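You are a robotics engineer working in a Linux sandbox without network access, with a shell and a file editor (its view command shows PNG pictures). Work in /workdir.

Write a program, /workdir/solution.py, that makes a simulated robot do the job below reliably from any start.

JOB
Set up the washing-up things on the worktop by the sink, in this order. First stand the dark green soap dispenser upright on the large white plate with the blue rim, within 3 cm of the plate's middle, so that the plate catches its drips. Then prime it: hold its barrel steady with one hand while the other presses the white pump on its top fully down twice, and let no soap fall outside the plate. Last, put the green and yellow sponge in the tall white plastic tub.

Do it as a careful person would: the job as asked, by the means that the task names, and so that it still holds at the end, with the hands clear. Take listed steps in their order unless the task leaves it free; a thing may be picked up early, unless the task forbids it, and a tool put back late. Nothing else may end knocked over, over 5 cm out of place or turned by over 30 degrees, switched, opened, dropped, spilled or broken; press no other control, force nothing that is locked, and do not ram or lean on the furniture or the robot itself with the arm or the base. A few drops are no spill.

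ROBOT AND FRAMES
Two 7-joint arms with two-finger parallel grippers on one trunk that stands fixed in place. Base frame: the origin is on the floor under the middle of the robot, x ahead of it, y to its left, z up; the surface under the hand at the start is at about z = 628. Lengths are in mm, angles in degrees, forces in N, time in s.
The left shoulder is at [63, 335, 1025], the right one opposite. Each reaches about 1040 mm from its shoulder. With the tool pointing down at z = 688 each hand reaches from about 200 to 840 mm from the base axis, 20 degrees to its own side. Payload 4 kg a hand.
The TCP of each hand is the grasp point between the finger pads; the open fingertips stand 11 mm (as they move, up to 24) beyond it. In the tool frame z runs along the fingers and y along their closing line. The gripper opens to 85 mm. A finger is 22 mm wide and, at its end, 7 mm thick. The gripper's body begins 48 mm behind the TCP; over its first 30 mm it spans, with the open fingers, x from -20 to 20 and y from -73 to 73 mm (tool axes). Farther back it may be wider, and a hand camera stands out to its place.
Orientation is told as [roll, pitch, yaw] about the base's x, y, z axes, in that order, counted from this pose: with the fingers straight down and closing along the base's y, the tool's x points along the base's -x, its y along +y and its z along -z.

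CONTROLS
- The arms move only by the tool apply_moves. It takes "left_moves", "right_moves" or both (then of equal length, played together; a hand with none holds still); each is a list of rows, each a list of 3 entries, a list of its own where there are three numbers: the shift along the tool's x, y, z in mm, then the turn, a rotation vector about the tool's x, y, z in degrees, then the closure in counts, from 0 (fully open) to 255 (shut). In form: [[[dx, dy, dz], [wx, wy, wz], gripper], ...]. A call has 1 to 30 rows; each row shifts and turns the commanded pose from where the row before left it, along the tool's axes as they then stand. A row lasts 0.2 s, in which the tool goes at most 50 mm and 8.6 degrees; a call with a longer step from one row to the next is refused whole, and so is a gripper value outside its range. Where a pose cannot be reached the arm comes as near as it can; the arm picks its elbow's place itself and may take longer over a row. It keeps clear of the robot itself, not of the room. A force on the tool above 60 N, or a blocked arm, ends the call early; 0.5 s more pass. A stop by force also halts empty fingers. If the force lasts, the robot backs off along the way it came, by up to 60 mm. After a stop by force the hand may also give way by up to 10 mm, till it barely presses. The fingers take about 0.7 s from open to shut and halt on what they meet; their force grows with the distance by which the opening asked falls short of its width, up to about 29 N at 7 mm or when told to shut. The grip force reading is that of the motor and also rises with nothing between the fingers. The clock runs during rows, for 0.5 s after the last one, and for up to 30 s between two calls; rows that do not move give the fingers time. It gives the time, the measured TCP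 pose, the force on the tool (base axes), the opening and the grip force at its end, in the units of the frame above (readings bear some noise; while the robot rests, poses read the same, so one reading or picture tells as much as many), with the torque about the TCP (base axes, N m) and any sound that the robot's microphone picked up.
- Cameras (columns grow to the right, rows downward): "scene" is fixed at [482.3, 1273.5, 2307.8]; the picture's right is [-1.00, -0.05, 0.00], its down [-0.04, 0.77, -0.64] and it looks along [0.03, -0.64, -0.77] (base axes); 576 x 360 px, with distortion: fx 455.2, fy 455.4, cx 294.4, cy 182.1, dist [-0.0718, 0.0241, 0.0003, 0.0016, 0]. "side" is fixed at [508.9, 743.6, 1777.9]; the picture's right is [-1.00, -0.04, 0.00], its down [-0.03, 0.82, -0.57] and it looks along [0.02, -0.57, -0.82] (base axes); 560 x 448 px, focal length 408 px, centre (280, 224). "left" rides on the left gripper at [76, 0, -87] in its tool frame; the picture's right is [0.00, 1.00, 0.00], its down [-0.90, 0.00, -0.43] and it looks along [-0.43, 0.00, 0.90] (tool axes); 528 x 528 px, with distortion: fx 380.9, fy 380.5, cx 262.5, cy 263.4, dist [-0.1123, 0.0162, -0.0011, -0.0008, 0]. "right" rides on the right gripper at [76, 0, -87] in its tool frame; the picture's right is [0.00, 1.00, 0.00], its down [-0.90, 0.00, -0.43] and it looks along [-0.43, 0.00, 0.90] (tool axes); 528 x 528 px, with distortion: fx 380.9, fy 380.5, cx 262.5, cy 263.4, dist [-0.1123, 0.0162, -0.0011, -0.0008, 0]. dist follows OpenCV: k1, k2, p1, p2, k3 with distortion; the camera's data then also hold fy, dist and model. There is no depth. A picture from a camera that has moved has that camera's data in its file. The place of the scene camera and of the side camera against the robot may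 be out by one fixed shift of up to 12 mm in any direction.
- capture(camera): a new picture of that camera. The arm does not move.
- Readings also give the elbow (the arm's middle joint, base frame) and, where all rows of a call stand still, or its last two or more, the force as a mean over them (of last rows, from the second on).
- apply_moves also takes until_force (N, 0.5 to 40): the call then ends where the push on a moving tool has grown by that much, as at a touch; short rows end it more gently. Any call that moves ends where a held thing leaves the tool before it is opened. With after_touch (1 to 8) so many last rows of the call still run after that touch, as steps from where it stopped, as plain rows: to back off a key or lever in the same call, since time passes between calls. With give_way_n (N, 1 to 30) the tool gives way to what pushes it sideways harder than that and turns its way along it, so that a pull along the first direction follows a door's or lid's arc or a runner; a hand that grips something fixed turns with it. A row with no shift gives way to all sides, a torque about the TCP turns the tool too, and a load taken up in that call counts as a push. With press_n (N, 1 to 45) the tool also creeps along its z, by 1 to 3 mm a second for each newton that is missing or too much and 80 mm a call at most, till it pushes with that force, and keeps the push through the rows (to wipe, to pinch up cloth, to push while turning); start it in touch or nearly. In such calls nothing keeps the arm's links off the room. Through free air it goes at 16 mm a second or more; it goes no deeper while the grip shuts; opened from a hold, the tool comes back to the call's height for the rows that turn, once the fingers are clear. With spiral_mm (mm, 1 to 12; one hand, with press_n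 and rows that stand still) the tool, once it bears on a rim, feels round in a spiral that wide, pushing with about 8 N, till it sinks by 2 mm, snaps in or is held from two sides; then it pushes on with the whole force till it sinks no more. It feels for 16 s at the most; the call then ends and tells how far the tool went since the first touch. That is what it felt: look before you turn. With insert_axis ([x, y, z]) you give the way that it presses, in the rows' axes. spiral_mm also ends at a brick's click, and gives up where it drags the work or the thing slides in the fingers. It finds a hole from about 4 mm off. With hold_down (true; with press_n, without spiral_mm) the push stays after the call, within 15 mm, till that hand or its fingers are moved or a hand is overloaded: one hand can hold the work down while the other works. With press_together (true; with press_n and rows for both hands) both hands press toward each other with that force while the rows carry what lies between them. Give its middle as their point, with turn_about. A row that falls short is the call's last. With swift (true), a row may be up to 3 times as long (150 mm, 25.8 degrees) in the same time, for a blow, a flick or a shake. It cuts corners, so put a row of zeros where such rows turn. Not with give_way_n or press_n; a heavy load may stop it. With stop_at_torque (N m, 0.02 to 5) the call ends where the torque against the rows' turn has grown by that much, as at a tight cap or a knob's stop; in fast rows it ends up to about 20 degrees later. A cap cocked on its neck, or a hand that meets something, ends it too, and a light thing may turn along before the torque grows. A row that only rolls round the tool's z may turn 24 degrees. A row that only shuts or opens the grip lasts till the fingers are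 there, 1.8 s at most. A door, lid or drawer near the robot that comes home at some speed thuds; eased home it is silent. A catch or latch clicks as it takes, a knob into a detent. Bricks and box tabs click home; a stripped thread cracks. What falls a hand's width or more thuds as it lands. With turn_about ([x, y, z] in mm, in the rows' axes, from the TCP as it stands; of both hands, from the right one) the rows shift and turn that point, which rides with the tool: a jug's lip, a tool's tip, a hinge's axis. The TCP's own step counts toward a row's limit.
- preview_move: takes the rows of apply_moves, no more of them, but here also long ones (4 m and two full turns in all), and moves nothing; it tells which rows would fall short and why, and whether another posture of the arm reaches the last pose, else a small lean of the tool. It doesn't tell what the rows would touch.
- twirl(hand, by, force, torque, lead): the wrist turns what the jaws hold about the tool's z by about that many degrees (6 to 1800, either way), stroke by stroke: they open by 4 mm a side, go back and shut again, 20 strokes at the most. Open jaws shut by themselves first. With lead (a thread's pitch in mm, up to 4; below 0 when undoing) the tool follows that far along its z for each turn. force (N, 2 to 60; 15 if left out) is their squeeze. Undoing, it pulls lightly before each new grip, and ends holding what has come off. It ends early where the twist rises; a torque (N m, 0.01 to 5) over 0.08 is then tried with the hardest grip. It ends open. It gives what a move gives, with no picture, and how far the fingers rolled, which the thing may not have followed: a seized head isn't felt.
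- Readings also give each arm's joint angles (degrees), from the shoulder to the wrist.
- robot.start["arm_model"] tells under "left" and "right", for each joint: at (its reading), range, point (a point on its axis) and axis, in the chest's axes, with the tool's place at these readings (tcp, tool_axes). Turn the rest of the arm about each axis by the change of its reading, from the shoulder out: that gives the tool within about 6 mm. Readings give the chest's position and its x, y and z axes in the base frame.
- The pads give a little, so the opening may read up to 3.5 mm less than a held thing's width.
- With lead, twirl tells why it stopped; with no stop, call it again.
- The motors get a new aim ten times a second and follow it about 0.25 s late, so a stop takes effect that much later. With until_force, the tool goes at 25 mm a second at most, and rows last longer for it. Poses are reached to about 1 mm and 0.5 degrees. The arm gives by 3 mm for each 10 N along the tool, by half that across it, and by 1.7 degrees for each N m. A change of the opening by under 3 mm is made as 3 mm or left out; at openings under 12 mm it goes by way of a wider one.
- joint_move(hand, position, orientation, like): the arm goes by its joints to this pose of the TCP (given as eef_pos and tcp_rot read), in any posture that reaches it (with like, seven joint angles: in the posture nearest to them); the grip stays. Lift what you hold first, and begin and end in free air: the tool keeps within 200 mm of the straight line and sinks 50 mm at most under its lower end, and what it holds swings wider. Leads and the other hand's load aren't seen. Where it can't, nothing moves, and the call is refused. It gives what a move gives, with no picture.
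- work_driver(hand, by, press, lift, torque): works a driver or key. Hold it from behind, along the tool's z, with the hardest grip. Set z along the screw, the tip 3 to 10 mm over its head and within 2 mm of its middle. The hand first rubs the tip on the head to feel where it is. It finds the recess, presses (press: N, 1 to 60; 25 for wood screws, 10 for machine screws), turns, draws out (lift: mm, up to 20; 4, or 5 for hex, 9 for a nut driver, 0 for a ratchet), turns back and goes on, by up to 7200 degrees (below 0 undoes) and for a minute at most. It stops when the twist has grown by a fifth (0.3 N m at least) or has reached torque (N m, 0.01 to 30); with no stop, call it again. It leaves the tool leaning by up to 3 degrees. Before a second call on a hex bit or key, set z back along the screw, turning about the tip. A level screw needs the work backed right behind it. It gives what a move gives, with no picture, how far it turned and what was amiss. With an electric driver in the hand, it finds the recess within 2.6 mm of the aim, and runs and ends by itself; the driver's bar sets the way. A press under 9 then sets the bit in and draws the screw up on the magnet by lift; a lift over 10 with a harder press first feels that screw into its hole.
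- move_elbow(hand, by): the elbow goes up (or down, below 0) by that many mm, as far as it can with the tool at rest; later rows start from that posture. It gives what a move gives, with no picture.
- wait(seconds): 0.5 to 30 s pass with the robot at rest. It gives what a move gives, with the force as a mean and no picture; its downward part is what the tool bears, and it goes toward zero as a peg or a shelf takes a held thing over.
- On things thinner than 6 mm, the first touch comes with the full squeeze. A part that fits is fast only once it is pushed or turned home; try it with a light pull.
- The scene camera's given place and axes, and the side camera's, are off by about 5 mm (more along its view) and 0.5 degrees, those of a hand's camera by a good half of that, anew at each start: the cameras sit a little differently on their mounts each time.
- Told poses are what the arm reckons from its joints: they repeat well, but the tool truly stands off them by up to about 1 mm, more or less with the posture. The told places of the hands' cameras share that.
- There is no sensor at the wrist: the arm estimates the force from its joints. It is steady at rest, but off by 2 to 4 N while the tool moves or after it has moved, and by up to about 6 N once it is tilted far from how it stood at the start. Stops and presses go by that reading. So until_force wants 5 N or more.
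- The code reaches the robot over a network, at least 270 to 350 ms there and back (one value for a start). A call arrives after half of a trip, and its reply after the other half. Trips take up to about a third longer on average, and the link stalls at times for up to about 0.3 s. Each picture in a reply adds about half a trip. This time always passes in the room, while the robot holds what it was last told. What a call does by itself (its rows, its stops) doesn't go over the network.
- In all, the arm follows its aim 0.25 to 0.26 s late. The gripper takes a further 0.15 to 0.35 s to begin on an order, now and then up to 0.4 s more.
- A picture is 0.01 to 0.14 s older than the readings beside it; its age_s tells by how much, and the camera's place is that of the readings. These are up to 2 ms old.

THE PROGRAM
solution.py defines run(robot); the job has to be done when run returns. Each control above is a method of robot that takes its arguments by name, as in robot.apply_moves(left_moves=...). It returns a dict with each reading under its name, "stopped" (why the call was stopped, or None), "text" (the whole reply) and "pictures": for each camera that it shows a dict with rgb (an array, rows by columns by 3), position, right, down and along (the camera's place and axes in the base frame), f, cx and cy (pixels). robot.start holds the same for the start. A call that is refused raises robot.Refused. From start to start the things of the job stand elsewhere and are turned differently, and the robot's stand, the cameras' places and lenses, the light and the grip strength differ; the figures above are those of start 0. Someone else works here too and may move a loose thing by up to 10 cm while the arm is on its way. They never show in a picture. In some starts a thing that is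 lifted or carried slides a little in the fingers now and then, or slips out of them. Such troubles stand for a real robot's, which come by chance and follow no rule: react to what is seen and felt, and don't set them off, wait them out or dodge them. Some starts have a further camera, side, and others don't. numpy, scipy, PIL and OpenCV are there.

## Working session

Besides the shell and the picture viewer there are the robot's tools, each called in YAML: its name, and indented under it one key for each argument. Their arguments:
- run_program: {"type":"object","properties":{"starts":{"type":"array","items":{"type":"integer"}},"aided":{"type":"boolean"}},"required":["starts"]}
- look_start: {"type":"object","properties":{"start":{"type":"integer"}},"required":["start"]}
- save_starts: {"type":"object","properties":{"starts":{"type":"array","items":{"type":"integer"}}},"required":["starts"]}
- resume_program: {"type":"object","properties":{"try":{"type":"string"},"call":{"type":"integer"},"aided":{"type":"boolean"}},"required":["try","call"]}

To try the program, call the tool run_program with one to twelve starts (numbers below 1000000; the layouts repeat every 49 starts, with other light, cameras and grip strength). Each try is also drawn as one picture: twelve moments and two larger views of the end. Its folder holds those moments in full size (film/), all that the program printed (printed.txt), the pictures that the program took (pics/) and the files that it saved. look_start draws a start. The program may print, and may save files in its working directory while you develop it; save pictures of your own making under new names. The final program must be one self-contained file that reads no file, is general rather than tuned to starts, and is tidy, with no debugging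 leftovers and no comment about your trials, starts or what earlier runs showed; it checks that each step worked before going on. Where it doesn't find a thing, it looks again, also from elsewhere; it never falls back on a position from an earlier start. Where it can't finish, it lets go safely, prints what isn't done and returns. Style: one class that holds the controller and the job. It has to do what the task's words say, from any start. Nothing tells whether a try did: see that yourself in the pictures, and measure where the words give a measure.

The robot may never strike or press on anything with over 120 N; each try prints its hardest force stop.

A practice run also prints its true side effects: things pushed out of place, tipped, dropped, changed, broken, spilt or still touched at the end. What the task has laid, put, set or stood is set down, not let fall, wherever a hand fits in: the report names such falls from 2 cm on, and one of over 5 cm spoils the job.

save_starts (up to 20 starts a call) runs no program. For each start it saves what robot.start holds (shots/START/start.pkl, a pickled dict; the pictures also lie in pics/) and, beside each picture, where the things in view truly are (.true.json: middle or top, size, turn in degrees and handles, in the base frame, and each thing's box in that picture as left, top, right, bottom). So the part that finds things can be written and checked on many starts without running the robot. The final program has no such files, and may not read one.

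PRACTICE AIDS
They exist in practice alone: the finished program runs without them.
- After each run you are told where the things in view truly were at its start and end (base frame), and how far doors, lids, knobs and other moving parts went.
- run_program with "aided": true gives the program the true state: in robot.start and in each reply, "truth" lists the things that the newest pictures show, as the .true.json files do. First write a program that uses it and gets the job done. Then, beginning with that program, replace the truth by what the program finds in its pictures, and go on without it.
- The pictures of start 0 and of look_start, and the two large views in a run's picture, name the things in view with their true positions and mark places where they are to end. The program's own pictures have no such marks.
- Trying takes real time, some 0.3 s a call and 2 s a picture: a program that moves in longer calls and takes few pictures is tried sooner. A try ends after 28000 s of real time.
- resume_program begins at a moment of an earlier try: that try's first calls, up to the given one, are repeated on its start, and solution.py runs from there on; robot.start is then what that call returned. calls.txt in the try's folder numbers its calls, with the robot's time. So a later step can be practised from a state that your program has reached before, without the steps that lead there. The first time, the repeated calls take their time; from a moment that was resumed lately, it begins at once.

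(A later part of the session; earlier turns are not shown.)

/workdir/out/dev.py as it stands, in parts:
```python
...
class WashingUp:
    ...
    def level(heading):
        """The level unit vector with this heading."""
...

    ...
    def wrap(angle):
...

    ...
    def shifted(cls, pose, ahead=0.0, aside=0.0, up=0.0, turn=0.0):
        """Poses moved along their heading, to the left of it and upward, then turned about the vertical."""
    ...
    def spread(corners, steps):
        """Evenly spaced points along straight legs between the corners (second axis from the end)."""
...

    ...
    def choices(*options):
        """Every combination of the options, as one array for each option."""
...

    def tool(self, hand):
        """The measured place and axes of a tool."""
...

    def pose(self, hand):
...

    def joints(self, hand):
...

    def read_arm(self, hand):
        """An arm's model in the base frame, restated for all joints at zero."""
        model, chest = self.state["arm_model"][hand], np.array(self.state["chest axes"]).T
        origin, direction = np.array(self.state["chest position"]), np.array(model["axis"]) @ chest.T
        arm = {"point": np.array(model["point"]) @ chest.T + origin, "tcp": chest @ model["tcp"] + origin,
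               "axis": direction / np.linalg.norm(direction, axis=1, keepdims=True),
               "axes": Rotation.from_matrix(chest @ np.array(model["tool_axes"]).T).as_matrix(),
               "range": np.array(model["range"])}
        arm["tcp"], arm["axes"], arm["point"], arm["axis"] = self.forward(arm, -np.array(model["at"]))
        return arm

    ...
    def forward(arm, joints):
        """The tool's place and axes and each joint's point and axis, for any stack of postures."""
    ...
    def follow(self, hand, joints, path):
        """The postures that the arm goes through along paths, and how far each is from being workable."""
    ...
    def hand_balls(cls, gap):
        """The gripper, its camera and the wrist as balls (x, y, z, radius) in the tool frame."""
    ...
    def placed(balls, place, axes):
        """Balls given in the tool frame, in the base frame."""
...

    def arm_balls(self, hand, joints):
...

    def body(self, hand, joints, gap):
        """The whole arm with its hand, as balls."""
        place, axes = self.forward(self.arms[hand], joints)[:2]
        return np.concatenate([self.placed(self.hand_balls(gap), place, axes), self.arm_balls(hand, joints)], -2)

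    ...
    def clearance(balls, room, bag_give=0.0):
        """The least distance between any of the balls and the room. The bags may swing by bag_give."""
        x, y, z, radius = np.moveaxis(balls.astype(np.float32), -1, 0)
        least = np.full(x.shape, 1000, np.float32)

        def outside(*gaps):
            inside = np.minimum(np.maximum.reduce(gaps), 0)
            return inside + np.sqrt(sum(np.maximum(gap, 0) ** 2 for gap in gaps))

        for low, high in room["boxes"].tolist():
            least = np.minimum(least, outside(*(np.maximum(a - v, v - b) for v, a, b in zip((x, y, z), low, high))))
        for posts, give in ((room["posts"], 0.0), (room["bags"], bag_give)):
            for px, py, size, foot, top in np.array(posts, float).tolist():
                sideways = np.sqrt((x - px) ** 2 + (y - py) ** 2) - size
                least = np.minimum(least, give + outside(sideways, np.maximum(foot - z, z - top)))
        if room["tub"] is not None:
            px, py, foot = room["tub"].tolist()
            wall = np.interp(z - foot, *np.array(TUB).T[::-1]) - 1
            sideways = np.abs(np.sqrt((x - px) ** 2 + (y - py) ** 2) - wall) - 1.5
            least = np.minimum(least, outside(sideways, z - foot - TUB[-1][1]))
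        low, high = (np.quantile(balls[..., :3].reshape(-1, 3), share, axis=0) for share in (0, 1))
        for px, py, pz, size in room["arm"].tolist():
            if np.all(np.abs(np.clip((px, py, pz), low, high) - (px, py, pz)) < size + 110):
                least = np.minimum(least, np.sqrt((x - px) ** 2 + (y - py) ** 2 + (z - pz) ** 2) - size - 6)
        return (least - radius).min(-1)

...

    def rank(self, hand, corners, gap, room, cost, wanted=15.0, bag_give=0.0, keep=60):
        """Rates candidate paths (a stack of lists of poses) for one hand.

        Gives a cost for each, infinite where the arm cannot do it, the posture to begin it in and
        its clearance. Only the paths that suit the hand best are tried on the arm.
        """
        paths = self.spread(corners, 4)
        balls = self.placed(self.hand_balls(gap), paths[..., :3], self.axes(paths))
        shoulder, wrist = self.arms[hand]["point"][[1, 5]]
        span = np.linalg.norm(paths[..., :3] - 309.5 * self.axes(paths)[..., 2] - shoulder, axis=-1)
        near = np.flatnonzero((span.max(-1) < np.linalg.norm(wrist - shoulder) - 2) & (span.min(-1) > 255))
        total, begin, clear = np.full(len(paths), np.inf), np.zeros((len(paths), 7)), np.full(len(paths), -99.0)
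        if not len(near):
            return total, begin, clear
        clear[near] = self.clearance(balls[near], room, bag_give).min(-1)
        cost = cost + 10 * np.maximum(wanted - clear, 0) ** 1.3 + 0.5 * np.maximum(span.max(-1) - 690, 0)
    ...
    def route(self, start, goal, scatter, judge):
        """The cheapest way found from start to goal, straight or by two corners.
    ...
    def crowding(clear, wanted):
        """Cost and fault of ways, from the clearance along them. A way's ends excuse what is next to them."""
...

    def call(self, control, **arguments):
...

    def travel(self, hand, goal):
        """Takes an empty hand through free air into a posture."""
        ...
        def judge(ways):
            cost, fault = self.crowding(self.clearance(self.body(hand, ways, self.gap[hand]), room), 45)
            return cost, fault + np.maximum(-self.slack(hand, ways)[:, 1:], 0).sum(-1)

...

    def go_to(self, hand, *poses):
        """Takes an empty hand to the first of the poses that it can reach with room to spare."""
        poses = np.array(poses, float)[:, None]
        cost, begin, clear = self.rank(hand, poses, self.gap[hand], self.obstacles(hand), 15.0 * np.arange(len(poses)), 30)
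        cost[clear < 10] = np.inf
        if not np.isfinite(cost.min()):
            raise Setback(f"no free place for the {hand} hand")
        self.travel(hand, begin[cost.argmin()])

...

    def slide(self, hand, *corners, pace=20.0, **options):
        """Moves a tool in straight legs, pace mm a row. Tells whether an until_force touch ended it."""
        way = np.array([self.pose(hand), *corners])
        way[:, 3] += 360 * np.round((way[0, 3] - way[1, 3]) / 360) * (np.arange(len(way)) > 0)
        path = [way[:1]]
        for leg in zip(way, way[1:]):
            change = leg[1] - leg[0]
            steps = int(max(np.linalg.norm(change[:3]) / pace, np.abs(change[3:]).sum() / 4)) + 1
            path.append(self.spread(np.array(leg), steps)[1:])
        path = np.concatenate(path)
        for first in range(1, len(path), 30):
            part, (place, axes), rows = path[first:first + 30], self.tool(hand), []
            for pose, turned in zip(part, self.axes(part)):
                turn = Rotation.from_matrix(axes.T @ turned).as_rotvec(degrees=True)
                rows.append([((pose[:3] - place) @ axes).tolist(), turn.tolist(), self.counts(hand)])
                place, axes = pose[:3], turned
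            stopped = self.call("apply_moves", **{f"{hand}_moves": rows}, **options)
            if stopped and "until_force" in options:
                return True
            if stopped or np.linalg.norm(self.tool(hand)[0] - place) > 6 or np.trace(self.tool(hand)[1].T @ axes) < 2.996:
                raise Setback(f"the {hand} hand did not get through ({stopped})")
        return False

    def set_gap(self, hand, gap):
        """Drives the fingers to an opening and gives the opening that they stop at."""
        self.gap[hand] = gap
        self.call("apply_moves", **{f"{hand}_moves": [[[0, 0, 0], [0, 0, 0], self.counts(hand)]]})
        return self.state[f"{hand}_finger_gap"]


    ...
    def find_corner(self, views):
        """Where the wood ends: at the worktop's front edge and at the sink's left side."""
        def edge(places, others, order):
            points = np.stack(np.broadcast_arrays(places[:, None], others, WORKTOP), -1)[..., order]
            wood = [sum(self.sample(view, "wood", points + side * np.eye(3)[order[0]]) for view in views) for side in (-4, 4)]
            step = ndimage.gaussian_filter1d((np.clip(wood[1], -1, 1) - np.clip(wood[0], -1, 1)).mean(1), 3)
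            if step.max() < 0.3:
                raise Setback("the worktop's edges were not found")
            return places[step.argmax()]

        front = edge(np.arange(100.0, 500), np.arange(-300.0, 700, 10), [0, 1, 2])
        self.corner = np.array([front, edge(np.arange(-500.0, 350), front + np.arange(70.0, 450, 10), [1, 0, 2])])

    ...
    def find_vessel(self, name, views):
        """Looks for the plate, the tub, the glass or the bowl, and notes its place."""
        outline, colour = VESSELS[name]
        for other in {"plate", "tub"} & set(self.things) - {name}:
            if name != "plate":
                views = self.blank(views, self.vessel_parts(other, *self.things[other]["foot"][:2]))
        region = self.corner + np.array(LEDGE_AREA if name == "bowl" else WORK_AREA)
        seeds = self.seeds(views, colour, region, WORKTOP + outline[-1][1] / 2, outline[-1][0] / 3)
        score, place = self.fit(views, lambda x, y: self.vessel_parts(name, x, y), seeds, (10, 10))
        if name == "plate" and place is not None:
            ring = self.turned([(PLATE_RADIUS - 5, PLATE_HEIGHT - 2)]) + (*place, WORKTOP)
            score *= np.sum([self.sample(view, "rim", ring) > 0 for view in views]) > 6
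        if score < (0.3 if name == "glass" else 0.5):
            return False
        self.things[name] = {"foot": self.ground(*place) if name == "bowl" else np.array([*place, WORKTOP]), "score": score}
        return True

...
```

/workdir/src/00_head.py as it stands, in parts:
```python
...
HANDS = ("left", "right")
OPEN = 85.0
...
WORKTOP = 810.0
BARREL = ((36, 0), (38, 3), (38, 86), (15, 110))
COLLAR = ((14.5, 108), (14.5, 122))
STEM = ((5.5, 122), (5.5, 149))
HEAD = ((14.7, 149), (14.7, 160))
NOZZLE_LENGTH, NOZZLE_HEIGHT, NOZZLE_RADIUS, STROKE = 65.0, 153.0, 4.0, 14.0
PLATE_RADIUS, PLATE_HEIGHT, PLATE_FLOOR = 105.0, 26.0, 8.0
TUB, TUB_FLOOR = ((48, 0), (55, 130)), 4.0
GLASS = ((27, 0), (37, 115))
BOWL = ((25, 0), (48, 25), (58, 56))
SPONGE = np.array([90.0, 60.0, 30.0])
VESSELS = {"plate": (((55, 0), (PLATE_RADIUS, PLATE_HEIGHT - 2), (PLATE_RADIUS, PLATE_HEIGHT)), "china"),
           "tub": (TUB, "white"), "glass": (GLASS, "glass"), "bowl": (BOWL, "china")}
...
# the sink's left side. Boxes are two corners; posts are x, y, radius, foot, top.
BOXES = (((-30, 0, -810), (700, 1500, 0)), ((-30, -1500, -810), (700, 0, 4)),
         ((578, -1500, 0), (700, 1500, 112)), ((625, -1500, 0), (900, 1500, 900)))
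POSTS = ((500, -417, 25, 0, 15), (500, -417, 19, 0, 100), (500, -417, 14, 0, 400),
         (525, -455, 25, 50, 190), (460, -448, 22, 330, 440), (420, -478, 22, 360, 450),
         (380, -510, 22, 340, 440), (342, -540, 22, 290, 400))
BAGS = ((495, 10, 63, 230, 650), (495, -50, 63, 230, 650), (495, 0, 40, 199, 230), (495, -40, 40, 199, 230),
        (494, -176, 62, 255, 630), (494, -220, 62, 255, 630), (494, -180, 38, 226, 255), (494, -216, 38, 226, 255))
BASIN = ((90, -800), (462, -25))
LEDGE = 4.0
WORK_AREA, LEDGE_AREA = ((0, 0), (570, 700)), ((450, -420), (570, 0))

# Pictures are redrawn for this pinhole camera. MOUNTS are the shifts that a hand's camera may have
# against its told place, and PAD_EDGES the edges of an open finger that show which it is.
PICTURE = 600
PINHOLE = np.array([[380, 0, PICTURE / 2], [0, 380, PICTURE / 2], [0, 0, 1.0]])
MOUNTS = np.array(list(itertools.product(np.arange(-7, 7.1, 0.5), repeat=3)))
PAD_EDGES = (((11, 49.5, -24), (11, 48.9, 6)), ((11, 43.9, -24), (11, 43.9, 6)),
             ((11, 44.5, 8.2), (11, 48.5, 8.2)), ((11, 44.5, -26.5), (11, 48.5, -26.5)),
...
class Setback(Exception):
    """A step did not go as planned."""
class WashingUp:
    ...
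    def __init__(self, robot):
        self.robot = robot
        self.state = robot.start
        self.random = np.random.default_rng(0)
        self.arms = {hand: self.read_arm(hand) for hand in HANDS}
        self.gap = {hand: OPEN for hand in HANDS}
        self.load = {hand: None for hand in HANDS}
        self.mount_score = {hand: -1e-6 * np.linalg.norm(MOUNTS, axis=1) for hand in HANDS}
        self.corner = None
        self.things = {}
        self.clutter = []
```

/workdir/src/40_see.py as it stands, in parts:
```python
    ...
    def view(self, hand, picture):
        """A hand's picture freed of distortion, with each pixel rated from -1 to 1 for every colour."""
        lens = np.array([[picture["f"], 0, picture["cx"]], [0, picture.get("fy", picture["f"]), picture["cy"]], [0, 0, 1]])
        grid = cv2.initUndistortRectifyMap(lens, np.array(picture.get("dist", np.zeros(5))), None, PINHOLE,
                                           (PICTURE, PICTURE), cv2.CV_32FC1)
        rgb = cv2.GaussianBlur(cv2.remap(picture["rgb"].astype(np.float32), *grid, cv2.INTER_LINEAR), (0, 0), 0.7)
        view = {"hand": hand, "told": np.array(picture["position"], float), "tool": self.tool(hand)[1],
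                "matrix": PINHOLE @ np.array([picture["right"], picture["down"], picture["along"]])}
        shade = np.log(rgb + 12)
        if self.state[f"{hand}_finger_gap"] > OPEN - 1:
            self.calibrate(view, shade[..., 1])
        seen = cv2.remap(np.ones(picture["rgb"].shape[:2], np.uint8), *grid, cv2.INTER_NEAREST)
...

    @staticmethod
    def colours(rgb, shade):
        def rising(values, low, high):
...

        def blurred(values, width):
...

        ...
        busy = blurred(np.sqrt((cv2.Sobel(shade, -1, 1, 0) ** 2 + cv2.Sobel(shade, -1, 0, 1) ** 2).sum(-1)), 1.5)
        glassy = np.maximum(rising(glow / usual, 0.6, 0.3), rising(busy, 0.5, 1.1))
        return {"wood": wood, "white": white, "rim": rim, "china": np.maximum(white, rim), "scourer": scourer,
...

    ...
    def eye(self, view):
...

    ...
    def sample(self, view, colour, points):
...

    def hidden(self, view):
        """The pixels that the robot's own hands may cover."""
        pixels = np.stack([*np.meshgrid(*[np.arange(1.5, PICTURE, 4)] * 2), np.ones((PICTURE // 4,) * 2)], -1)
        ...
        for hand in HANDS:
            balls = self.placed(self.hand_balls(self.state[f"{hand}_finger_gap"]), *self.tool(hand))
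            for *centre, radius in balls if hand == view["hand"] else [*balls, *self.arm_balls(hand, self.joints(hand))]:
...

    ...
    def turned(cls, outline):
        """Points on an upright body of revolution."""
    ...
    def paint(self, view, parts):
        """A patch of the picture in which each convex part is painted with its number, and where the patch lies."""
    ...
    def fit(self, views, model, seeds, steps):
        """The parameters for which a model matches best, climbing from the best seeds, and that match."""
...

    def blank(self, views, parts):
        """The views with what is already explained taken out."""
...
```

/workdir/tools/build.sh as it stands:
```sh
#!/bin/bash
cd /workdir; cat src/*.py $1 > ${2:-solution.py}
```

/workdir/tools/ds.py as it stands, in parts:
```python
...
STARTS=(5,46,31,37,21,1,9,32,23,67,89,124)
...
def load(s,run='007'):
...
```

View /workdir/out/a.png

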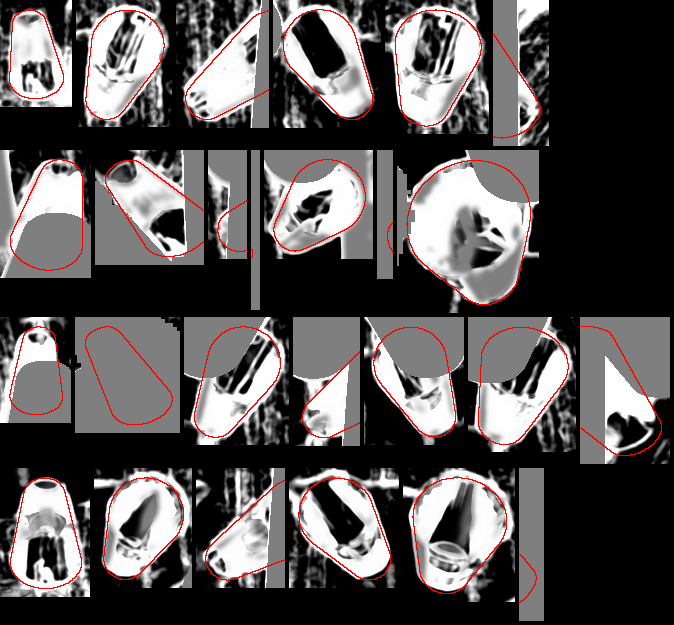

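```bash
cd /workdir && python - <<'EOF'
p='/workdir/src/00_head.py'; s=open(p).read()
s=s.replace("105.0, 26.0, 8.0","110.0, 27.0, 8.0").replace("((48, 0), (55, 130))","((47.5, 0), (57.5, 130))").replace("((27, 0), (37, 115))","((31, 0), (41, 118))")
open(p,'w').write(s)
p='/workdir/src/40_see.py'; s=open(p).read()
s=s.replace('''glassy = np.maximum(rising(glow / usual, 0.6, 0.3), rising(busy, 0.5, 1.1))''','''glassy = np.maximum(rising(glow / usual, 0.6, 0.3), rising(busy, 0.5, 1.1)) * (1 - rising(blurred(rim + scourer, 4), 0.1, 0.4))''')
open(p,'w').write(s)
p='/workdir/src/45_find.py'; s=open(p).read()
s=s.replace("WORKTOP + outline[-1][1] / 2, outline","WORKTOP + outline[-1][1] / 3, outline").replace("(PLATE_RADIUS - 5, PLATE_HEIGHT - 2)","(PLATE_RADIUS - 6, PLATE_HEIGHT - 2)")
s=s.replace("self.corner = np.array([front, edge(np.arange(-500.0, 350), front + np.arange(70.0, 450, 10), [1, 0, 2])])","self.corner = np.array([front, edge(np.arange(-500.0, 350), front + np.arange(70.0, 450, 10), [1, 0, 2])])")
open(p,'w').write(s)
EOF
tools/build.sh "" out/dev.py; python tools/v2.py | cut -c1-230
```

```text
5 c[1. 4.] pla[ 0.2 -0.5]0.96/0s tub[-0.3 -0.1]0.92/0s gla[-0.8  0.3]0.51/0s bow[ 516.7 -233.6]0.83/0s dis[0.6 1. ]0.74/0s nz-1 spo[-1.  1.]0.87/0s up2 1 cl7
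[[408.0, 564.0, 27.0], [470.0, 295.0, 22.0], [420.0, 234.0, 23.0], [399.0, 660.0, 26.0], [403.0, 608.0, 26.0], [401.0, 634.0, 9.0], [424.0, 546.0, 8.0]]
46 c[1. 5.] pla[-2.2  0.7]0.92/0s tub[ 0.8 -0.2]0.75/0s gla[-1.3  1.1]0.45/0s bow[ 515.5 -236.7]0.82/0s dis[ 1.5 -1. ]0.73/0s nz-1 spo[2.  0.6]0.84/0s up2 -0 cl10
31 c[1. 5.] pla[-0.6 -0.2]0.96/0s tub[-0.7 -0.6]0.79/0s gla[ 70.7 672.9]0.39/0s bow[ 515.5 -239.1]0.83/0s dis[ 2.5 -2.8]0.77/0s nz-2 spo[-1.  0.]0.89/1s up2 1 cl9
37 c[-2.  3.] pla[-2.5 -2.7]0.94/0s tub[-4.5 -2.1]0.83/0s gla[ 67.1 494. ]0.44/0s bow[ 518.  -234.2]0.80/0s dis[-0.3 -1.3]0.76/1s nz0 spo[-2.  -1.5]0.84/0s up2 -1 cl9
21 c[-1.  3.] pla[ 0.2 -1.1]0.95/0s tub[-0.8 -1.1]0.73/0s gla[-1.  -0.2]0.51/0s bow[ 519.8 -231.7]0.82/0s dis[3.  3.4]0.54/0s nz-52 spo[-0. -0.]0.88/1s up2 -0 cl6
1 c[2. 4.] pla[0.6 0.3]0.95/0s tub[0.3 0.1]0.87/0s gla[0.2 0.3]0.47/0s bow[ 514.9 -235.5]0.85/0s dis[2.2 0.7]0.68/0s nz2 spo[1.5 1. ]0.92/0s up2 0 cl8
9 c[1. 5.] pla[ 0.6 -1.7]0.95/0s tub[-0.8 -0.7]0.90/0s gla[ 0.4 -0.1]0.46/0s bow[ 514.8 -237.9]0.82/0s dis[ 1.  -2.3]0.68/0s nz3 spo[-2.5  0. ]0.85/1s up2 -1 cl9
32 c[3. 4.] pla[ 0.3 -0.5]0.94/0s tub[-1.8 -0.4]0.86/0s gla[-1.7  2. ]0.53/0s bow[ 515.5 -234.2]0.83/0s dis[1.2 1.2]0.73/0s nz0 spo[ 1. -1.]0.88/1s up2 0 cl9
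23 c[2. 5.] pla[-0.3  0.7]0.94/0s tub[-1.3 -0.4]0.88/0s gla[-0.5  0.4]0.52/0s bow[ 514.8 -231.7]0.80/0s dis[-4.2  2.2]0.60/1s nz0 spo[-0.5  0.5]0.87/0s up2 0 cl6
67 c[3. 4.] pla[0.7 0.5]0.92/0s tub[-0.1  2.2]0.88/0s gla[1.2 2.9]0.50/0s bow[ 517.4 -234.2]0.84/0s dis[0.4 1. ]0.66/0s nz1 spo[ 0.5 -3. ]0.87/0s up2 0 cl10
89 c[4. 5.] pla[ 1.5 -1. ]0.94/0s tub[ 1.  -0.3]0.88/0s gla[1.5 0.2]0.50/0s bow[ 513.6 -234.2]0.79/0s dis[-1.5  0.5]0.64/0s nz3 spo[-2.  1.]0.88/1s up2 -1 cl7
124 c[1. 3.] pla[ 0.7 -0.5]0.93/0s tub[1.5 0.3]0.85/0s gla[0.5 2.9]0.49/0s bow[ 516.7 -231.7]0.81/0s dis[-0.7  2.4]0.73/0s nz2 spo[ 0. -1.]0.88/0s up2 1 cl8
{'sink tap lever', 'mung bean jar lid', 'rice bowl', 'muddy lime', 'small plate', 'sink tap spout', 'noodle bowl', 'opened fish sauce bottle', 'bag of chayote', 'white tub', 'tall glass', 'opened fish sauce bottle cap', 'dinner pl
```

```bash
cd /workdir && grep -E "press|push|down|grip" runs/006_start2/printed.txt | cut -c1-150 | tail -32; cat > tools/lay.py <<'EOF'
import pickle,json,glob,numpy as np
def layout(s):
    T={}
    for k in (s,s+49):
        for f in glob.glob(f'/workdir/shots/{k}/pics/*.true.json'):
            for t in json.load(open(f))['things']: T.setdefault((t['name'],tuple(t['centre'])) if t['name']=='muddy lime' else t['name'],t)
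    return T
if __name__=='__main__':
    for s in range(49):
        T=layout(s); miss=[n for n in('dinner plate','white tub','tall glass','dish soap dispenser','sponge','sink tap spout','rice bowl') if n not in T]
        p=T['dinner plate']['centre']; d=np.hypot(p[0]-60,p[1]+335)
        if miss or d>960: print(s,miss,p,round(d))
EOF
python tools/lay.py
```

```text
grip255 right t 19.8 [783.7, -209.4, 883.3] [0.8, 80.3, -179.1] F [-2.5, -0.8, 0.6] gap 72.8 44.5 q [18.4, 59.1, 3.8, 107.4, -17.0, -66.3, 0.9] el [40
left_grip_force: 0.0
grip0 right t 48.5 [479.6, 200.6, 887.2] [0.9, 80.2, -127.1] F [-0.9, -1.6, -0.1] gap 84.8 0.0 q [7.5, 93.7, -73.2, 118.1, 4.9, -73.8, 79.4] el [477.8
grip100 left t 57.9 [478.7, 201.6, 1099.6] [0.0, 0.0, -40.1] F [0.2, -0.1, 0.7] gap 52.4 0.1 q [-24.5, 44.0, -93.4, 74.6, 45.4, 103.4, 163.1] el [317.
grip255 left t 62.8 [479.7, 199.8, 986.3] [-0.1, 0.0, -40.1] F [0.8, -0.4, 0.5] gap 28.1 44.9 q [-26.4, 51.1, -89.5, 90.4, 51.0, 89.3, 156.4] el [343.
grip100 left t 71.1 [477.7, 198.8, 990.0] [0.2, -0.1, -76.1] F [0.8, -1.0, 0.4] gap 51.2 0.0 q [-18.7, 73.4, -118.7, 90.7, 71.1, 117.1, 175.3] el [436
grip255 right t 77.7 [479.6, 199.9, 887.1] [-1.3, 80.1, -129.3] F [-2.9, -3.1, -1.0] gap 72.8 44.2 q [7.6, 93.3, -72.9, 118.2, 4.6, -73.8, 78.6] el [4
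grip255 left t 79.8 [477.6, 199.0, 990.5] [0.4, 0.0, -76.6] F [2.8, 1.2, 0.6] gap 28.1 44.6 q [-18.7, 73.3, -118.7, 90.8, 71.1, 117.2, 175.6] el [435.
left_grip_force: 44.7
right_grip_force: 44.0
grip0 right t 112.2 [473.5, 203.7, 887.9] [2.8, 79.9, -125.3] F [-1.1, -1.3, -0.8] gap 84.8 0.0 q [8.7, 92.8, -72.8, 118.3, 3.9, -75.0, 78.9] el [476.
grip255 right t 120.9 [619.8, -121.0, 1070.0] [-1.0, 80.3, -171.2] F [-1.7, 0.3, -1.1] gap 0.0 36.2 q [-18.0, 69.5, -92.1, 129.7, -29.0, -98.2, 76.7] 
0 ['rice bowl'] [553.0, 429.0, 824.0] 909
1 ['sink tap spout', 'rice bowl'] [582.0, 417.0, 824.0] 915
2 ['rice bowl'] [479.0, 200.0, 824.0] 680
3 ['tall glass', 'rice bowl'] [587.0, 340.0, 824.0] 856
4 ['rice bowl'] [538.0, 439.0, 824.0] 910
5 ['rice bowl'] [570.0, 435.0, 824.0] 924
6 ['rice bowl'] [640.0, 394.0, 824.0] 932
7 ['rice bowl'] [617.0, 351.0, 824.0] 884
8 ['rice bowl'] [529.0, 426.0, 824.0] 894
9 ['sink tap spout', 'rice bowl'] [685.0, 349.0, 824.0] 927
10 ['sink tap spout', 'rice bowl'] [588.0, 257.0, 824.0] 793
11 ['tall glass', 'sink tap spout', 'rice bowl'] [547.0, 276.0, 824.0] 781
12 ['rice bowl'] [595.0, 449.0, 824.0] 949
13 ['rice bowl'] [627.0, 384.0, 824.0] 916
14 ['rice bowl'] [519.0, 390.0, 824.0] 858
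15 ['tall glass', 'sink tap spout', 'rice bowl'] [717.0, 268.0, 824.0] 892
16 ['tall glass', 'rice bowl'] [675.0, 408.0, 824.0] 965
17 ['rice bowl'] [713.0, 300.0, 824.0] 911
18 ['rice bowl'] [520.0, 211.0, 824.0] 714
19 ['tall glass', 'rice bowl'] [711.0, 321.0, 824.0] 924
20 ['rice bowl'] [540.0, 331.0, 824.0] 821
21 ['tall glass', 'sink tap spout', 'rice bowl'] [755.0, 411.0, 824.0] 1020
22 ['tall glass', 'rice bowl'] [656.0, 404.0, 824.0] 949
23 ['tall glass', 'rice bowl'] [530.0, 487.0, 824.0] 947
24 ['tall glass', 'rice bowl'] [685.0, 388.0, 824.0] 956
25 ['sink tap spout', 'rice bowl'] [524.0, 444.0, 824.0] 907
26 ['tall glass', 'rice bowl'] [528.0, 401.0, 824.0] 872
27 ['tall glass', 'sink tap spout', 'rice bowl'] [614.0, 284.0, 824.0] 831
28 ['sink tap spout', 'rice bowl'] [521.0, 242.0, 824.0] 739
29 ['sink tap spout', 'rice bowl'] [628.0, 401.0, 824.0] 930
30 ['sink tap spout', 'rice bowl'] [564.0, 333.0, 824.0] 837
31 ['sink tap spout', 'rice bowl'] [613.0, 265.0, 824.0] 816
32 ['sink tap spout', 'rice bowl'] [541.0, 132.0, 824.0] 670
33 ['rice bowl'] [550.0, 489.0, 824.0] 959
34 ['tall glass', 'rice bowl'] [563.0, 428.0, 824.0] 914
35 ['tall glass', 'rice bowl'] [662.0, 415.0, 824.0] 962
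36 ['tall glass', 'rice bowl'] [643.0, 323.0, 824.0] 879
37 ['tall glass', 'rice bowl'] [598.0, 563.0, 824.0] 1047
38 ['tall glass', 'rice bowl'] [520.0, 304.0, 824.0] 787
39 ['tall glass', 'rice bowl'] [558.0, 520.0, 824.0] 989
40 ['rice bowl'] [608.0, 424.0, 824.0] 936
41 ['rice bowl'] [569.0, 369.0, 824.0] 869
42 ['sink tap spout', 'rice bowl'] [640.0, 315.0, 824.0] 871
43 ['sink tap spout', 'rice bowl'] [764.0, 386.0, 824.0] 1008
44 ['tall glass', 'rice bowl'] [520.0, 284.0, 824.0] 771
45 ['tall glass', 'rice bowl'] [610.0, 371.0, 824.0] 895
46 ['rice bowl'] [587.0, 191.0, 824.0] 745
47 ['tall glass', 'rice bowl'] [520.0, 400.0, 824.0] 867
48 ['tall glass', 'rice bowl'] [520.0, 397.0, 824.0] 865
```

```bash
cd /workdir && grep -E " left t (8[0-9]|9[0-9]|10[0-9]|11[01])\." runs/006_start2/printed.txt | cut -c1-105; grep -n "stop [^N]" runs/00*/printed.txt | sed 's/.*stop //' | cut -c1-200 | head; grep -n -i "pump\|press" tools/e2.py | head
```

```text
go left t 81.5 [477.2, 199.0, 990.5] [0.5, 0.0, -76.6] F [4.0, 1.0, 0.1] gap 28.1 44.7 q [-18.7, 73.2, -1
go left t 108.1 [477.3, 198.4, 974.5] [1.4, -0.3, -78.3] F [5.6, 2.6, 31.1] gap 28.1 44.7 q [-18.1, 76.4,
go left t 110.3 [471.3, 204.5, 979.2] [1.4, -1.0, -78.4] F [9.4, -10.4, 13.2] gap 28.1 44.8 q [-19.8, 75.
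stopped in row 13 (right hand): the force on the tool changed by as much as was asked; the commanded pose now lies on the row's line, as far along as the tool got []
5:    np.set_printoptions(precision=1,suppress=True,linewidth=150)
42:        if k%2: look('scene','pump')
```

```bash
cd /workdir && python - <<'EOF'
p='/workdir/src/00_head.py'; s=open(p).read()
s=s.replace('''BOXES = (((-30, 0, -810), (700, 1500, 0)), ((-30, -1500, -810), (700, 0, 4)),
         ((578, -1500, 0), (700, 1500, 112)), ((625, -1500, 0), (900, 1500, 900)))
POSTS = ((500, -417, 25, 0, 15), (500, -417, 19, 0, 100), (500, -417, 14, 0, 400),
         (525, -455, 25, 50, 190), (460, -448, 22, 330, 440), (420, -478, 22, 360, 450),
         (380, -510, 22, 340, 440), (342, -540, 22, 290, 400))
BAGS = ((495, 10, 63, 230, 650), (495, -50, 63, 230, 650), (495, 0, 40, 199, 230), (495, -40, 40, 199, 230),
        (494, -176, 62, 255, 630), (494, -220, 62, 255, 630), (494, -180, 38, 226, 255), (494, -216, 38, 226, 255))
BASIN = ((90, -800), (462, -25))
LEDGE = 4.0
WORK_AREA, LEDGE_AREA = ((0, 0), (570, 700)), ((450, -420), (570, 0))
''','''BOXES = (((-30, 0, -810), (700, 1500, 0)), ((-30, -1500, -810), (700, 0, 4)),
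         ((577, -1500, 0), (700, 1500, 112)), ((624, -1500, 0), (900, 1500, 900)), ((380, 665, 0), (700, 1500, 260)))
POSTS = ((499, -421, 25, 0, 15), (499, -421, 19, 0, 100), (499, -421, 14, 0, 400),
         (524, -459, 25, 50, 190), (459, -452, 22, 330, 440), (419, -482, 22, 360, 450),
         (379, -514, 22, 340, 440), (341, -544, 22, 290, 400))
BAGS = ((494, 6, 63, 230, 650), (494, -54, 63, 230, 650), (494, -4, 40, 199, 230), (494, -44, 40, 199, 230),
        (493, -180, 62, 255, 630), (493, -224, 62, 255, 630), (493, -184, 38, 226, 255), (493, -220, 38, 226, 255))
BASIN = ((90, -800), (462, -29))
LEDGE = 4.0
WORK_AREA, LEDGE_AREA = ((0, 0), (570, 630)), ((450, -420), (570, 0))

# Where the hands look from at first, measured likewise, as poses.
LOOKOUTS = (("left", (170, 460, 380, 0, 28)), ("left", (170, 170, 380, 0, 28)), ("left", (240, 240, 290, 0, 50)),
            ("right", (300, -260, 230, 0, 64)), ("right", (290, -40, 230, 10, 64)))
# Side grips on the barrel as lean, height over the foot and how much they are disliked.
BARREL_GRIPS = ((80, 68, 0), (70, 64, 15), (87, 78, 25), (60, 62, 60))
''').replace('''        self.gap = {hand: OPEN for hand in HANDS}
        self.load = {hand: None for hand in HANDS}
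''','''        self.asked_gap = {hand: OPEN for hand in HANDS}
        self.load = {hand: None for hand in HANDS}
''').replace('''        self.clutter = []
''','''        self.clutter = None
        self.strokes = 0
''')
open(p,'w').write(s)

p='/workdir/src/10_kin.py'; s=open(p).read()
s=s.replace('''    def read_arm(self, hand):''','''    def gap(self, hand):
        return min(self.state[f"{hand}_finger_gap"], OPEN)

    def read_arm(self, hand):''')
open(p,'w').write(s)

p='/workdir/src/20_room.py'; s=open(p).read()
s=s[:s.index("    def body(self")]+'''    def hand_with_load(self, hand):
        """A hand as it is now and what it holds, as balls in the tool frame."""
        balls = self.hand_balls(self.gap(hand))
        return balls if self.load[hand] is None else np.concatenate([balls, self.load[hand]])

    def body(self, hand, joints):
        """The whole arm with its hand, as balls."""
        place, axes = self.forward(self.arms[hand], joints)[:2]
        return np.concatenate([self.placed(self.hand_with_load(hand), place, axes), self.arm_balls(hand, joints)], -2)

    def balls_of(self, name):
        """The dispenser or the sponge as balls, where it was last seen."""
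        thing = self.things[name]
        if name == "sponge":
            centres = self.choices(np.linspace(-37, 37, 6), (-22, 0, 22), (-7, 7)).T
            return self.placed(np.insert(centres, 3, 10, 1), thing["place"], thing["axes"])
        balls = [(0, 0, 38, 38), (0, 0, 64, 38), (0, 0, 86, 29), (0, 0, 115, 16), (0, 0, 148, 16)]
        balls += [(along, 0, NOZZLE_HEIGHT, 6) for along in (25, 37, 49, 60)]
        balls += [(*(28 * self.level(heading)[:2]), 10, 11) for heading in np.arange(0, 360, 45.0)]
        return self.placed(np.array(balls, float), thing["place"], thing["axes"])

    def posts_of(self, name):
        """A thing as upright posts: x, y, radius, foot and top."""
        thing = self.things[name]
        x, y, foot = thing["place"]
        if name in VESSELS:
            radius, height = VESSELS[name][0][-1]
            return [(x, y, radius, foot, foot + height)]
        if name == "dispenser" and thing["axes"][2, 2] > 0.9:
            spout = thing["place"] + np.outer((25, 38, 50, 61), thing["axes"][:, 0])
            return ([(x, y, 38, foot, foot + 92), (x, y, 27, foot, foot + 104), (x, y, 15, foot, foot + 160)]
                    + [(*point[:2], 6, foot + 148, foot + 158) for point in spout])
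        balls = self.balls_of(name)[:9] if name == "dispenser" else self.placed(
            np.insert(self.choices((-30, 0, 30), (-15, 15), (0,)).T, 3, 18, 1), thing["place"], thing["axes"])
        return [(x, y, radius, z - radius, z + radius) for x, y, z, radius in balls]

    def obstacles(self, hand, without=()):
        """What a hand has to keep clear of: boxes, upright posts, the hanging bags, the tub and the other arm."""
        other = HANDS[hand == "left"]
        origin = np.array([*self.corner, WORKTOP])
        shift = np.array([*self.corner, 0, WORKTOP, WORKTOP])
        room = {"boxes": np.array(BOXES) + origin, "bags": np.array(BAGS) + shift, "tub": None,
                "posts": [(-70, 0, 90, 0, 1750), *(np.array(POSTS) + shift), *(self.clutter or ())],
                "arm": self.body(other, self.joints(other))}
        if self.clutter is None:
            room["boxes"][:2, 1, 2] = WORKTOP + 165
        for name in set(self.things) - set(without):
            if name == "tub":
                room["tub"] = self.things[name]["place"]
            else:
                room["posts"] += self.posts_of(name)
        return room

'''+s[s.index("    @staticmethod\n    def clearance"):]
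s=s.replace("np.interp(z - foot, *np.array(TUB).T[::-1]) - 1\n","np.interp(z - foot, *np.array(TUB).T[::-1]) - 1.5\n")
open(p,'w').write(s)

p='/workdir/src/30_move.py'; s=open(p).read()
s=s.replace("def rank(self, hand, corners, gap, room, cost,","def rank(self, hand, corners, shape, room, cost,").replace("self.placed(self.hand_balls(gap), paths","self.placed(shape, paths")
s=s.replace("Rates candidate paths (a stack of lists of poses) for one hand.","Rates candidate paths (a stack of lists of poses) for one hand, whose shape is given as balls.")
s=s.replace("self.body(hand, ways, self.gap[hand])","self.body(hand, ways)")
s=s[:s.index("    def go_to(self")]+'''    def choose(self, hand, corners, shape, room, cost, wanted, least, bag_give=0.0):
        """The best of the candidate paths with at least this clearance: its poses, its first posture, its cost."""
        cost, begin, clear = self.rank(hand, corners, shape, room, cost, wanted, bag_give)
        cost[clear < least] = np.inf
        best = cost.argmin()
        return corners[best], begin[best], cost[best]

    def go_to(self, hand, poses, cost):
        """Takes an empty hand to the best of the poses that it can reach with room to spare."""
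        _, begin, cost = self.choose(hand, poses[:, None], self.hand_with_load(hand), self.obstacles(hand), cost, 30, 10)
        if cost == np.inf:
            raise Setback(f"no free place for the {hand} hand")
        self.travel(hand, begin)

    def counts(self, hand):
        return int(np.clip(round(np.interp(self.asked_gap[hand], (0, 24.8, 52, OPEN), (255, 180, 100, 0))), 0, 255))

'''+s[s.index("    def slide(self"):s.index("    def set_gap(self")]+'''    def nudge(self, hand, rise, pace):
        """Moves a tool's aim up or down, whatever holds the tool back."""
        steps = int(np.ceil(abs(rise) / pace))
        row = [(self.tool(hand)[1][2] * rise / steps).tolist(), [0, 0, 0], self.counts(hand)]
        stopped = self.call("apply_moves", **{f"{hand}_moves": [row] * steps})
        if stopped:
            raise Setback(f"the {hand} hand was stopped ({stopped})")

    def set_gap(self, hand, gap):
        """Drives the fingers to an opening and gives the opening that they stop at."""
        self.asked_gap[hand] = gap
        self.call("apply_moves", **{f"{hand}_moves": [[[0, 0, 0], [0, 0, 0], self.counts(hand)]]})
        return self.gap(hand)

    def rate_ways(self, hand, ways, room, bag_give):
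        """The clearance along ways that begin where the hand is, and how far each is from being workable."""
        postures, faults = self.follow(hand, np.tile(self.joints(hand), (len(ways), 1)), ways)
        clear = self.clearance(self.placed(self.hand_with_load(hand), ways[..., :3], self.axes(ways)), room, bag_give)
        return np.minimum(clear, self.clearance(self.arm_balls(hand, postures), room)), faults[:, 1:].sum(-1)

    def carry(self, hand, name, goal):
        """Takes a held thing to a pose, as low as it can and over the worktop rather than the basin."""
        start, room = self.pose(hand), self.obstacles(hand, without=[name])
        goal = self.shifted(goal, turn=360 * np.round((start[3] - goal[3]) / 360))
        basin = self.corner + np.array(BASIN)

        def judge(ways):
            clear, faults = self.rate_ways(hand, ways, room, 15)
            cost, fault = self.crowding(clear, 22)
            steps = np.linalg.norm(np.diff(ways[..., :3], axis=1), axis=-1)
            exposed = np.all((ways[..., :2] > basin[0]) & (ways[..., :2] < basin[1]), -1) | (ways[..., 0] < self.corner[0] + 30)
            high = np.maximum(ways[..., 2] - max(start[2], goal[2]), 0)
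            return cost + (steps * (0.06 * exposed + 0.001 * high)[:, 1:]).sum(-1), fault + faults

        self.slide(hand, *self.route(start, goal, np.array([70, 70, 25, 20, 4.0]), judge)[1:])

    def back_off(self, hand):
        """Draws an open hand straight out of wherever it is."""
        ahead, aside, up = self.choices((0, -40, -80), (-30, 0, 30), (0, 25, 70, 120))
        start = np.tile(self.pose(hand), (len(up), 1))
        ways = self.spread(np.stack([start, self.shifted(start, ahead, aside, up)], 1), 12)
        clear, faults = self.rate_ways(hand, ways, self.obstacles(hand), 15)
        if clear[0, 0] < 20:
            cost = 10 * np.maximum(clear[:, 0] - clear.min(1), 0) - np.minimum(clear[:, -1], 30) + 100 * faults
            self.slide(hand, ways[np.argmin(cost + 0.05 * np.abs(aside) + 0.02 * (up - ahead)), -1], pace=12)
'''
open(p,'w').write(s)

p='/workdir/src/40_see.py'; s=open(p).read()
s=s.replace('self.hand_balls(self.state[f"{hand}_finger_gap"])','self.hand_with_load(hand)').replace('if self.state[f"{hand}_finger_gap"] > OPEN - 1:','if self.gap(hand) > OPEN - 1:')
s=s.replace("The pixels that the robot's own hands may cover.","The pixels that the robot's own hands, and what they hold, may cover.")
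open(p,'w').write(s)
EOF
cat > src/45_find.py <<'EOF'

    # ------------------------------------------------------------------ finding things

    def find_corner(self, views):
        """Notes where the wood ends: at the worktop's front edge and at the sink's left side."""
        def edge(places, others, order):
            points = np.stack(np.broadcast_arrays(places[:, None], others, WORKTOP), -1)[..., order]
            wood = [sum(self.sample(view, "wood", points + side * np.eye(3)[order[0]]) for view in views) for side in (-4, 4)]
            step = ndimage.gaussian_filter1d((np.clip(wood[1], -1, 1) - np.clip(wood[0], -1, 1)).mean(1), 3)
            if step.max() < 0.3:
                raise Setback("the worktop's edges were not found")
            return places[step.argmax()]

        front = edge(np.arange(100.0, 500), np.arange(-300.0, 700, 10), [0, 1, 2])
        self.corner = np.array([front, edge(np.arange(-500.0, 350), front + np.arange(70.0, 450, 10), [1, 0, 2])])

    def ground(self, x, y):
        """The point of the worktop, the sink's ledge or the plate at which a thing would stand."""
        if "plate" in self.things and np.linalg.norm(self.things["plate"]["place"][:2] - (x, y)) < PLATE_RADIUS - 30:
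            return np.array([x, y, WORKTOP + PLATE_FLOOR])
        return np.array([x, y, WORKTOP + LEDGE * np.clip((self.corner[1] - y + 30) / 20, 0, 1)])

    def parts(self, name, thing):
        """A thing's convex parts, each as points and a colour. The barrel's lower part mirrors what it stands on."""
        if name in VESSELS:
            return [(thing["place"] + self.turned(VESSELS[name][0]), VESSELS[name][1])]
        if name == "sponge":
            parts = [(self.choices(*[(-0.5, 0.5)] * 3).T * SPONGE, "sponge")]
        else:
            tube = self.turned([(NOZZLE_RADIUS, 10), (NOZZLE_RADIUS, NOZZLE_LENGTH)])[::3, ::-1] + [0, 0, NOZZLE_HEIGHT]
            parts = [(self.turned(BARREL), None), (self.turned([(38, 45), *BARREL[2:]]), "bottle"),
                     (self.turned(COLLAR), "bottle"), (self.turned(STEM), "white"), (self.turned(HEAD), "white"), (tube, "white")]
        return [(thing["place"] + points @ thing["axes"].T, colour) for points, colour in parts]

    def find(self, name, views):
        """Looks for a thing in the views and notes where it is. Tells whether it was found."""
        if name in VESSELS:
            thing = self.find_vessel(name, views)
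        else:
            thing = self.find_sponge(views) if name == "sponge" else self.find_dispenser(views)
        if thing:
            self.things[name] = thing
        return bool(thing)

    def find_vessel(self, name, views):
        def thing(x, y):
            return {"place": np.array([x, y, WORKTOP + LEDGE * (name == "bowl")])}

        outline, colour = VESSELS[name]
        if name != "plate":
            views = self.blank(views, {"plate", "tub"} - {name})
        region = self.corner + np.array(LEDGE_AREA if name == "bowl" else WORK_AREA)
        seeds = self.seeds(views, colour, region, WORKTOP + outline[-1][1] / 3, outline[-1][0] / 3)
        score, best = self.fit(views, lambda x, y: self.parts(name, thing(x, y)), seeds, (10, 10))
        if name == "plate" and score > 0:
            ring = thing(*best)["place"] + self.turned([(PLATE_RADIUS - 6, PLATE_HEIGHT - 2)])
            score *= np.sum([self.sample(view, "rim", ring) > 0 for view in views]) > 6
        return score > (0.33 if name == "glass" else 0.5) and {**thing(*best), "score": score}

    def find_dispenser(self, views):
        """The standing dispenser: its foot, and its axes along the nozzle, across and upward."""
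        def thing(x, y, nozzle=0.0):
            return {"place": self.ground(x, y), "axes": Rotation.from_euler("z", nozzle, degrees=True).as_matrix()}

        region = self.corner + np.array([(WORK_AREA[0][0], LEDGE_AREA[0][1]), WORK_AREA[1]])
        seeds = self.seeds(views, "bottle", region, WORKTOP + 85, 14)
        score, best = self.fit(views, lambda x, y: self.parts("dispenser", thing(x, y))[:-1], seeds, (8, 8))
        if score < 0.25:
            return None
        seeds = [(*best, nozzle) for nozzle in range(-180, 180, 6)]
        score, best = self.fit(views, lambda *guess: self.parts("dispenser", thing(*guess)), seeds, (2, 2, 6))
        return score > 0.45 and {**thing(*best), "score": score}

    def find_sponge(self, views):
        """The sponge, resting on any of its sides: its middle, and its axes along its length, width and thickness."""
        def thing(x, y, heading):
            axes = np.insert(self.level(np.array([heading, heading + 90.0])), upward, (0, 0, 1), 0).T
            return {"place": self.ground(x, y) + (0, 0, SPONGE[upward] / 2 + 1), "axes": axes}

        fits = []
        for upward in (2, 1, 0):
            spots = self.seeds(views, "sponge", self.corner + np.array(WORK_AREA), WORKTOP + SPONGE[upward] / 2, 14)
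            seeds = [(*spot, heading) for spot in spots for heading in (0, 45, 90, 135)]
            score, best = self.fit(views, lambda *guess: self.parts("sponge", thing(*guess)), seeds, (8, 8, 12))
            if score > 0.6:
                fits.append({**thing(*best), "score": score})
        return max(fits, key=lambda found: found["score"], default=None)

    def find_clutter(self, views):
        """Covers whatever else lies low on the worktop with posts."""
        x, y = self.choices(*(np.arange(low, high, 5.0) for low, high in zip(*(self.corner + np.array(WORK_AREA)))))
        points = np.stack([x, y, np.full(len(x), WORKTOP + 18)], -1)
        wood = np.array([self.sample(view, "wood", points) for view in self.blank(views, self.things)])
        taken = (wood.min(0) < -0.5) & (wood.max(0) < 0.5) & (y > self.corner[1] + 15) & (x > self.corner[0] + 15)
        taken = ndimage.binary_opening(taken.reshape(len(set(x)), -1), np.ones((3, 3))).ravel()
        points, self.clutter = points[taken, :2], []
        while len(points) and len(self.clutter) < 30:
            near = np.linalg.norm(points[:, None] - points, axis=-1) < 24
            group = near[near.sum(1).argmax()]
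            middle = points[group].mean(0)
            self.clutter.append((*middle, np.linalg.norm(points[group] - middle, axis=1).max() + 4, WORKTOP, WORKTOP + 40))
            points = points[~group]
EOF
python - <<'EOF'
p='/workdir/src/40_see.py'; s=open(p).read()
s=s[:s.index("    def blank(self")]+'''    def blank(self, views, names):
        """The views with these things, as far as they are known, taken out."""
        parts = [part for name in names if name in self.things for part in self.parts(name, self.things[name])]
        views = [dict(view) for view in views]
        for view in views if parts else ():
            patch, window = self.paint(view, parts)
            covered = np.zeros((PICTURE, PICTURE), np.uint8)
            covered[window] = patch
            free = cv2.dilate(covered, np.ones((7, 7))) == 0
            view.update({key: layer * free for key, layer in view.items() if np.shape(layer) == free.shape})
        return views
'''
open(p,'w').write(s)
EOF
cat > tools/v2.py <<'EOF'
from ds import *
N={'plate':'dinner plate','tub':'white tub','glass':'tall glass','dispenser':'dish soap dispenser','sponge':'sponge'}
for s in STARTS:
    J,V,T=load(s); t=time.time()
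    J.find_corner(V[:2]); c0=J.corner
    J.find_corner(V); o=f"{s} c{c0-J.corner}"
    for n in ('plate','tub','glass','bowl','dispenser','sponge'):
        if not J.find(n,V): o+=f' {n} NONE'; continue
        th=J.things[n]; p=th['place'][:2]
        ref=np.array(T[N[n]]['centre'][:2]) if n in N else J.corner
        o+=f" {n[:3]}{np.linalg.norm(p-ref):.1f}/{th['score']:.2f}"
        if n=='dispenser': o+=f" nz{J.wrap(np.degrees(np.arctan2(*th['axes'][1::-1,0]))-T[N[n]]['yaw']+90):.0f}"
    J.find_clutter(V); o+=f' cl{len(J.clutter)} {time.time()-t:.1f}s'
    print(o,flush=True)
EOF
tools/build.sh "" out/dev.py; python tools/v2.py | cut -c1-230
```

```text
5 c[-4.  1.] pla0.6/0.96 tub0.3/0.92 gla0.8/0.51 bow567.0/0.83 dis1.8/0.70 nz-2 spo1.4/0.85 cl7 1.3s
46 c[ 2. -2.] pla2.3/0.92 tub0.8/0.75 gla1.3/0.45 bow567.2/0.82 dis0.7/0.73 nz-1 spo2.0/0.82 cl7 1.2s
31 c[-1. -1.] pla0.6/0.96 tub0.9/0.79 gla1.7/0.38 bow568.3/0.83 dis3.7/0.77 nz-2 spo1.0/0.87 cl7 1.4s
37 c[5. 1.] pla3.7/0.94 tub4.9/0.83 gla2.6/0.41 bow568.5/0.80 dis2.5/0.74 nz0 spo2.5/0.82 cl6 1.5s
21 c[-1. -1.] pla1.1/0.95 tub1.3/0.73 gla1.0/0.51 bow569.1/0.82 dis7.5/0.50 nz21 spo0.1/0.85 cl4 1.6s
1 c[-1. -1.] pla0.7/0.95 tub0.3/0.87 gla0.4/0.47 bow566.2/0.85 dis2.1/0.69 nz1 spo1.8/0.90 cl6 1.5s
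9 c[-3.  1.] pla1.8/0.95 tub1.1/0.90 gla0.8/0.45 bow567.1/0.82 dis1.5/0.68 nz3 spo2.5/0.83 cl7 1.3s
32 c[ 0. -1.] pla0.6/0.94 tub1.8/0.86 gla2.6/0.53 bow566.2/0.83 dis1.8/0.73 nz0 spo1.4/0.86 cl5 1.4s
23 c[ 1. -5.] pla0.8/0.94 tub1.3/0.88 gla0.6/0.52 bow564.5/0.80 dis4.7/0.60 nz0 spo0.7/0.85 cl4 1.5s
67 c[-1. -1.] pla0.9/0.92 tub2.2/0.88 gla3.1/0.50 bow567.9/0.84 dis1.6/0.67 nz-0 spo3.0/0.85 cl8 1.3sTraceback (most recent call last):
  File "/workdir/tools/v2.py", line 5, in <module>
    J.find_corner(V[:2]); c0=J.corner
    ~~~~~~~~~~~~~^^^^^^^
  File "/workdir/out/dev.py", line 675, in find_corner
    front = edge(np.arange(100.0, 500), np.arange(-300.0, 700, 10), [0, 1, 2])
  File "/workdir/out/dev.py", line 672, in edge
    raise Setback("the worktop's edges were not found")
dev.Setback: the worktop's edges were not found
```

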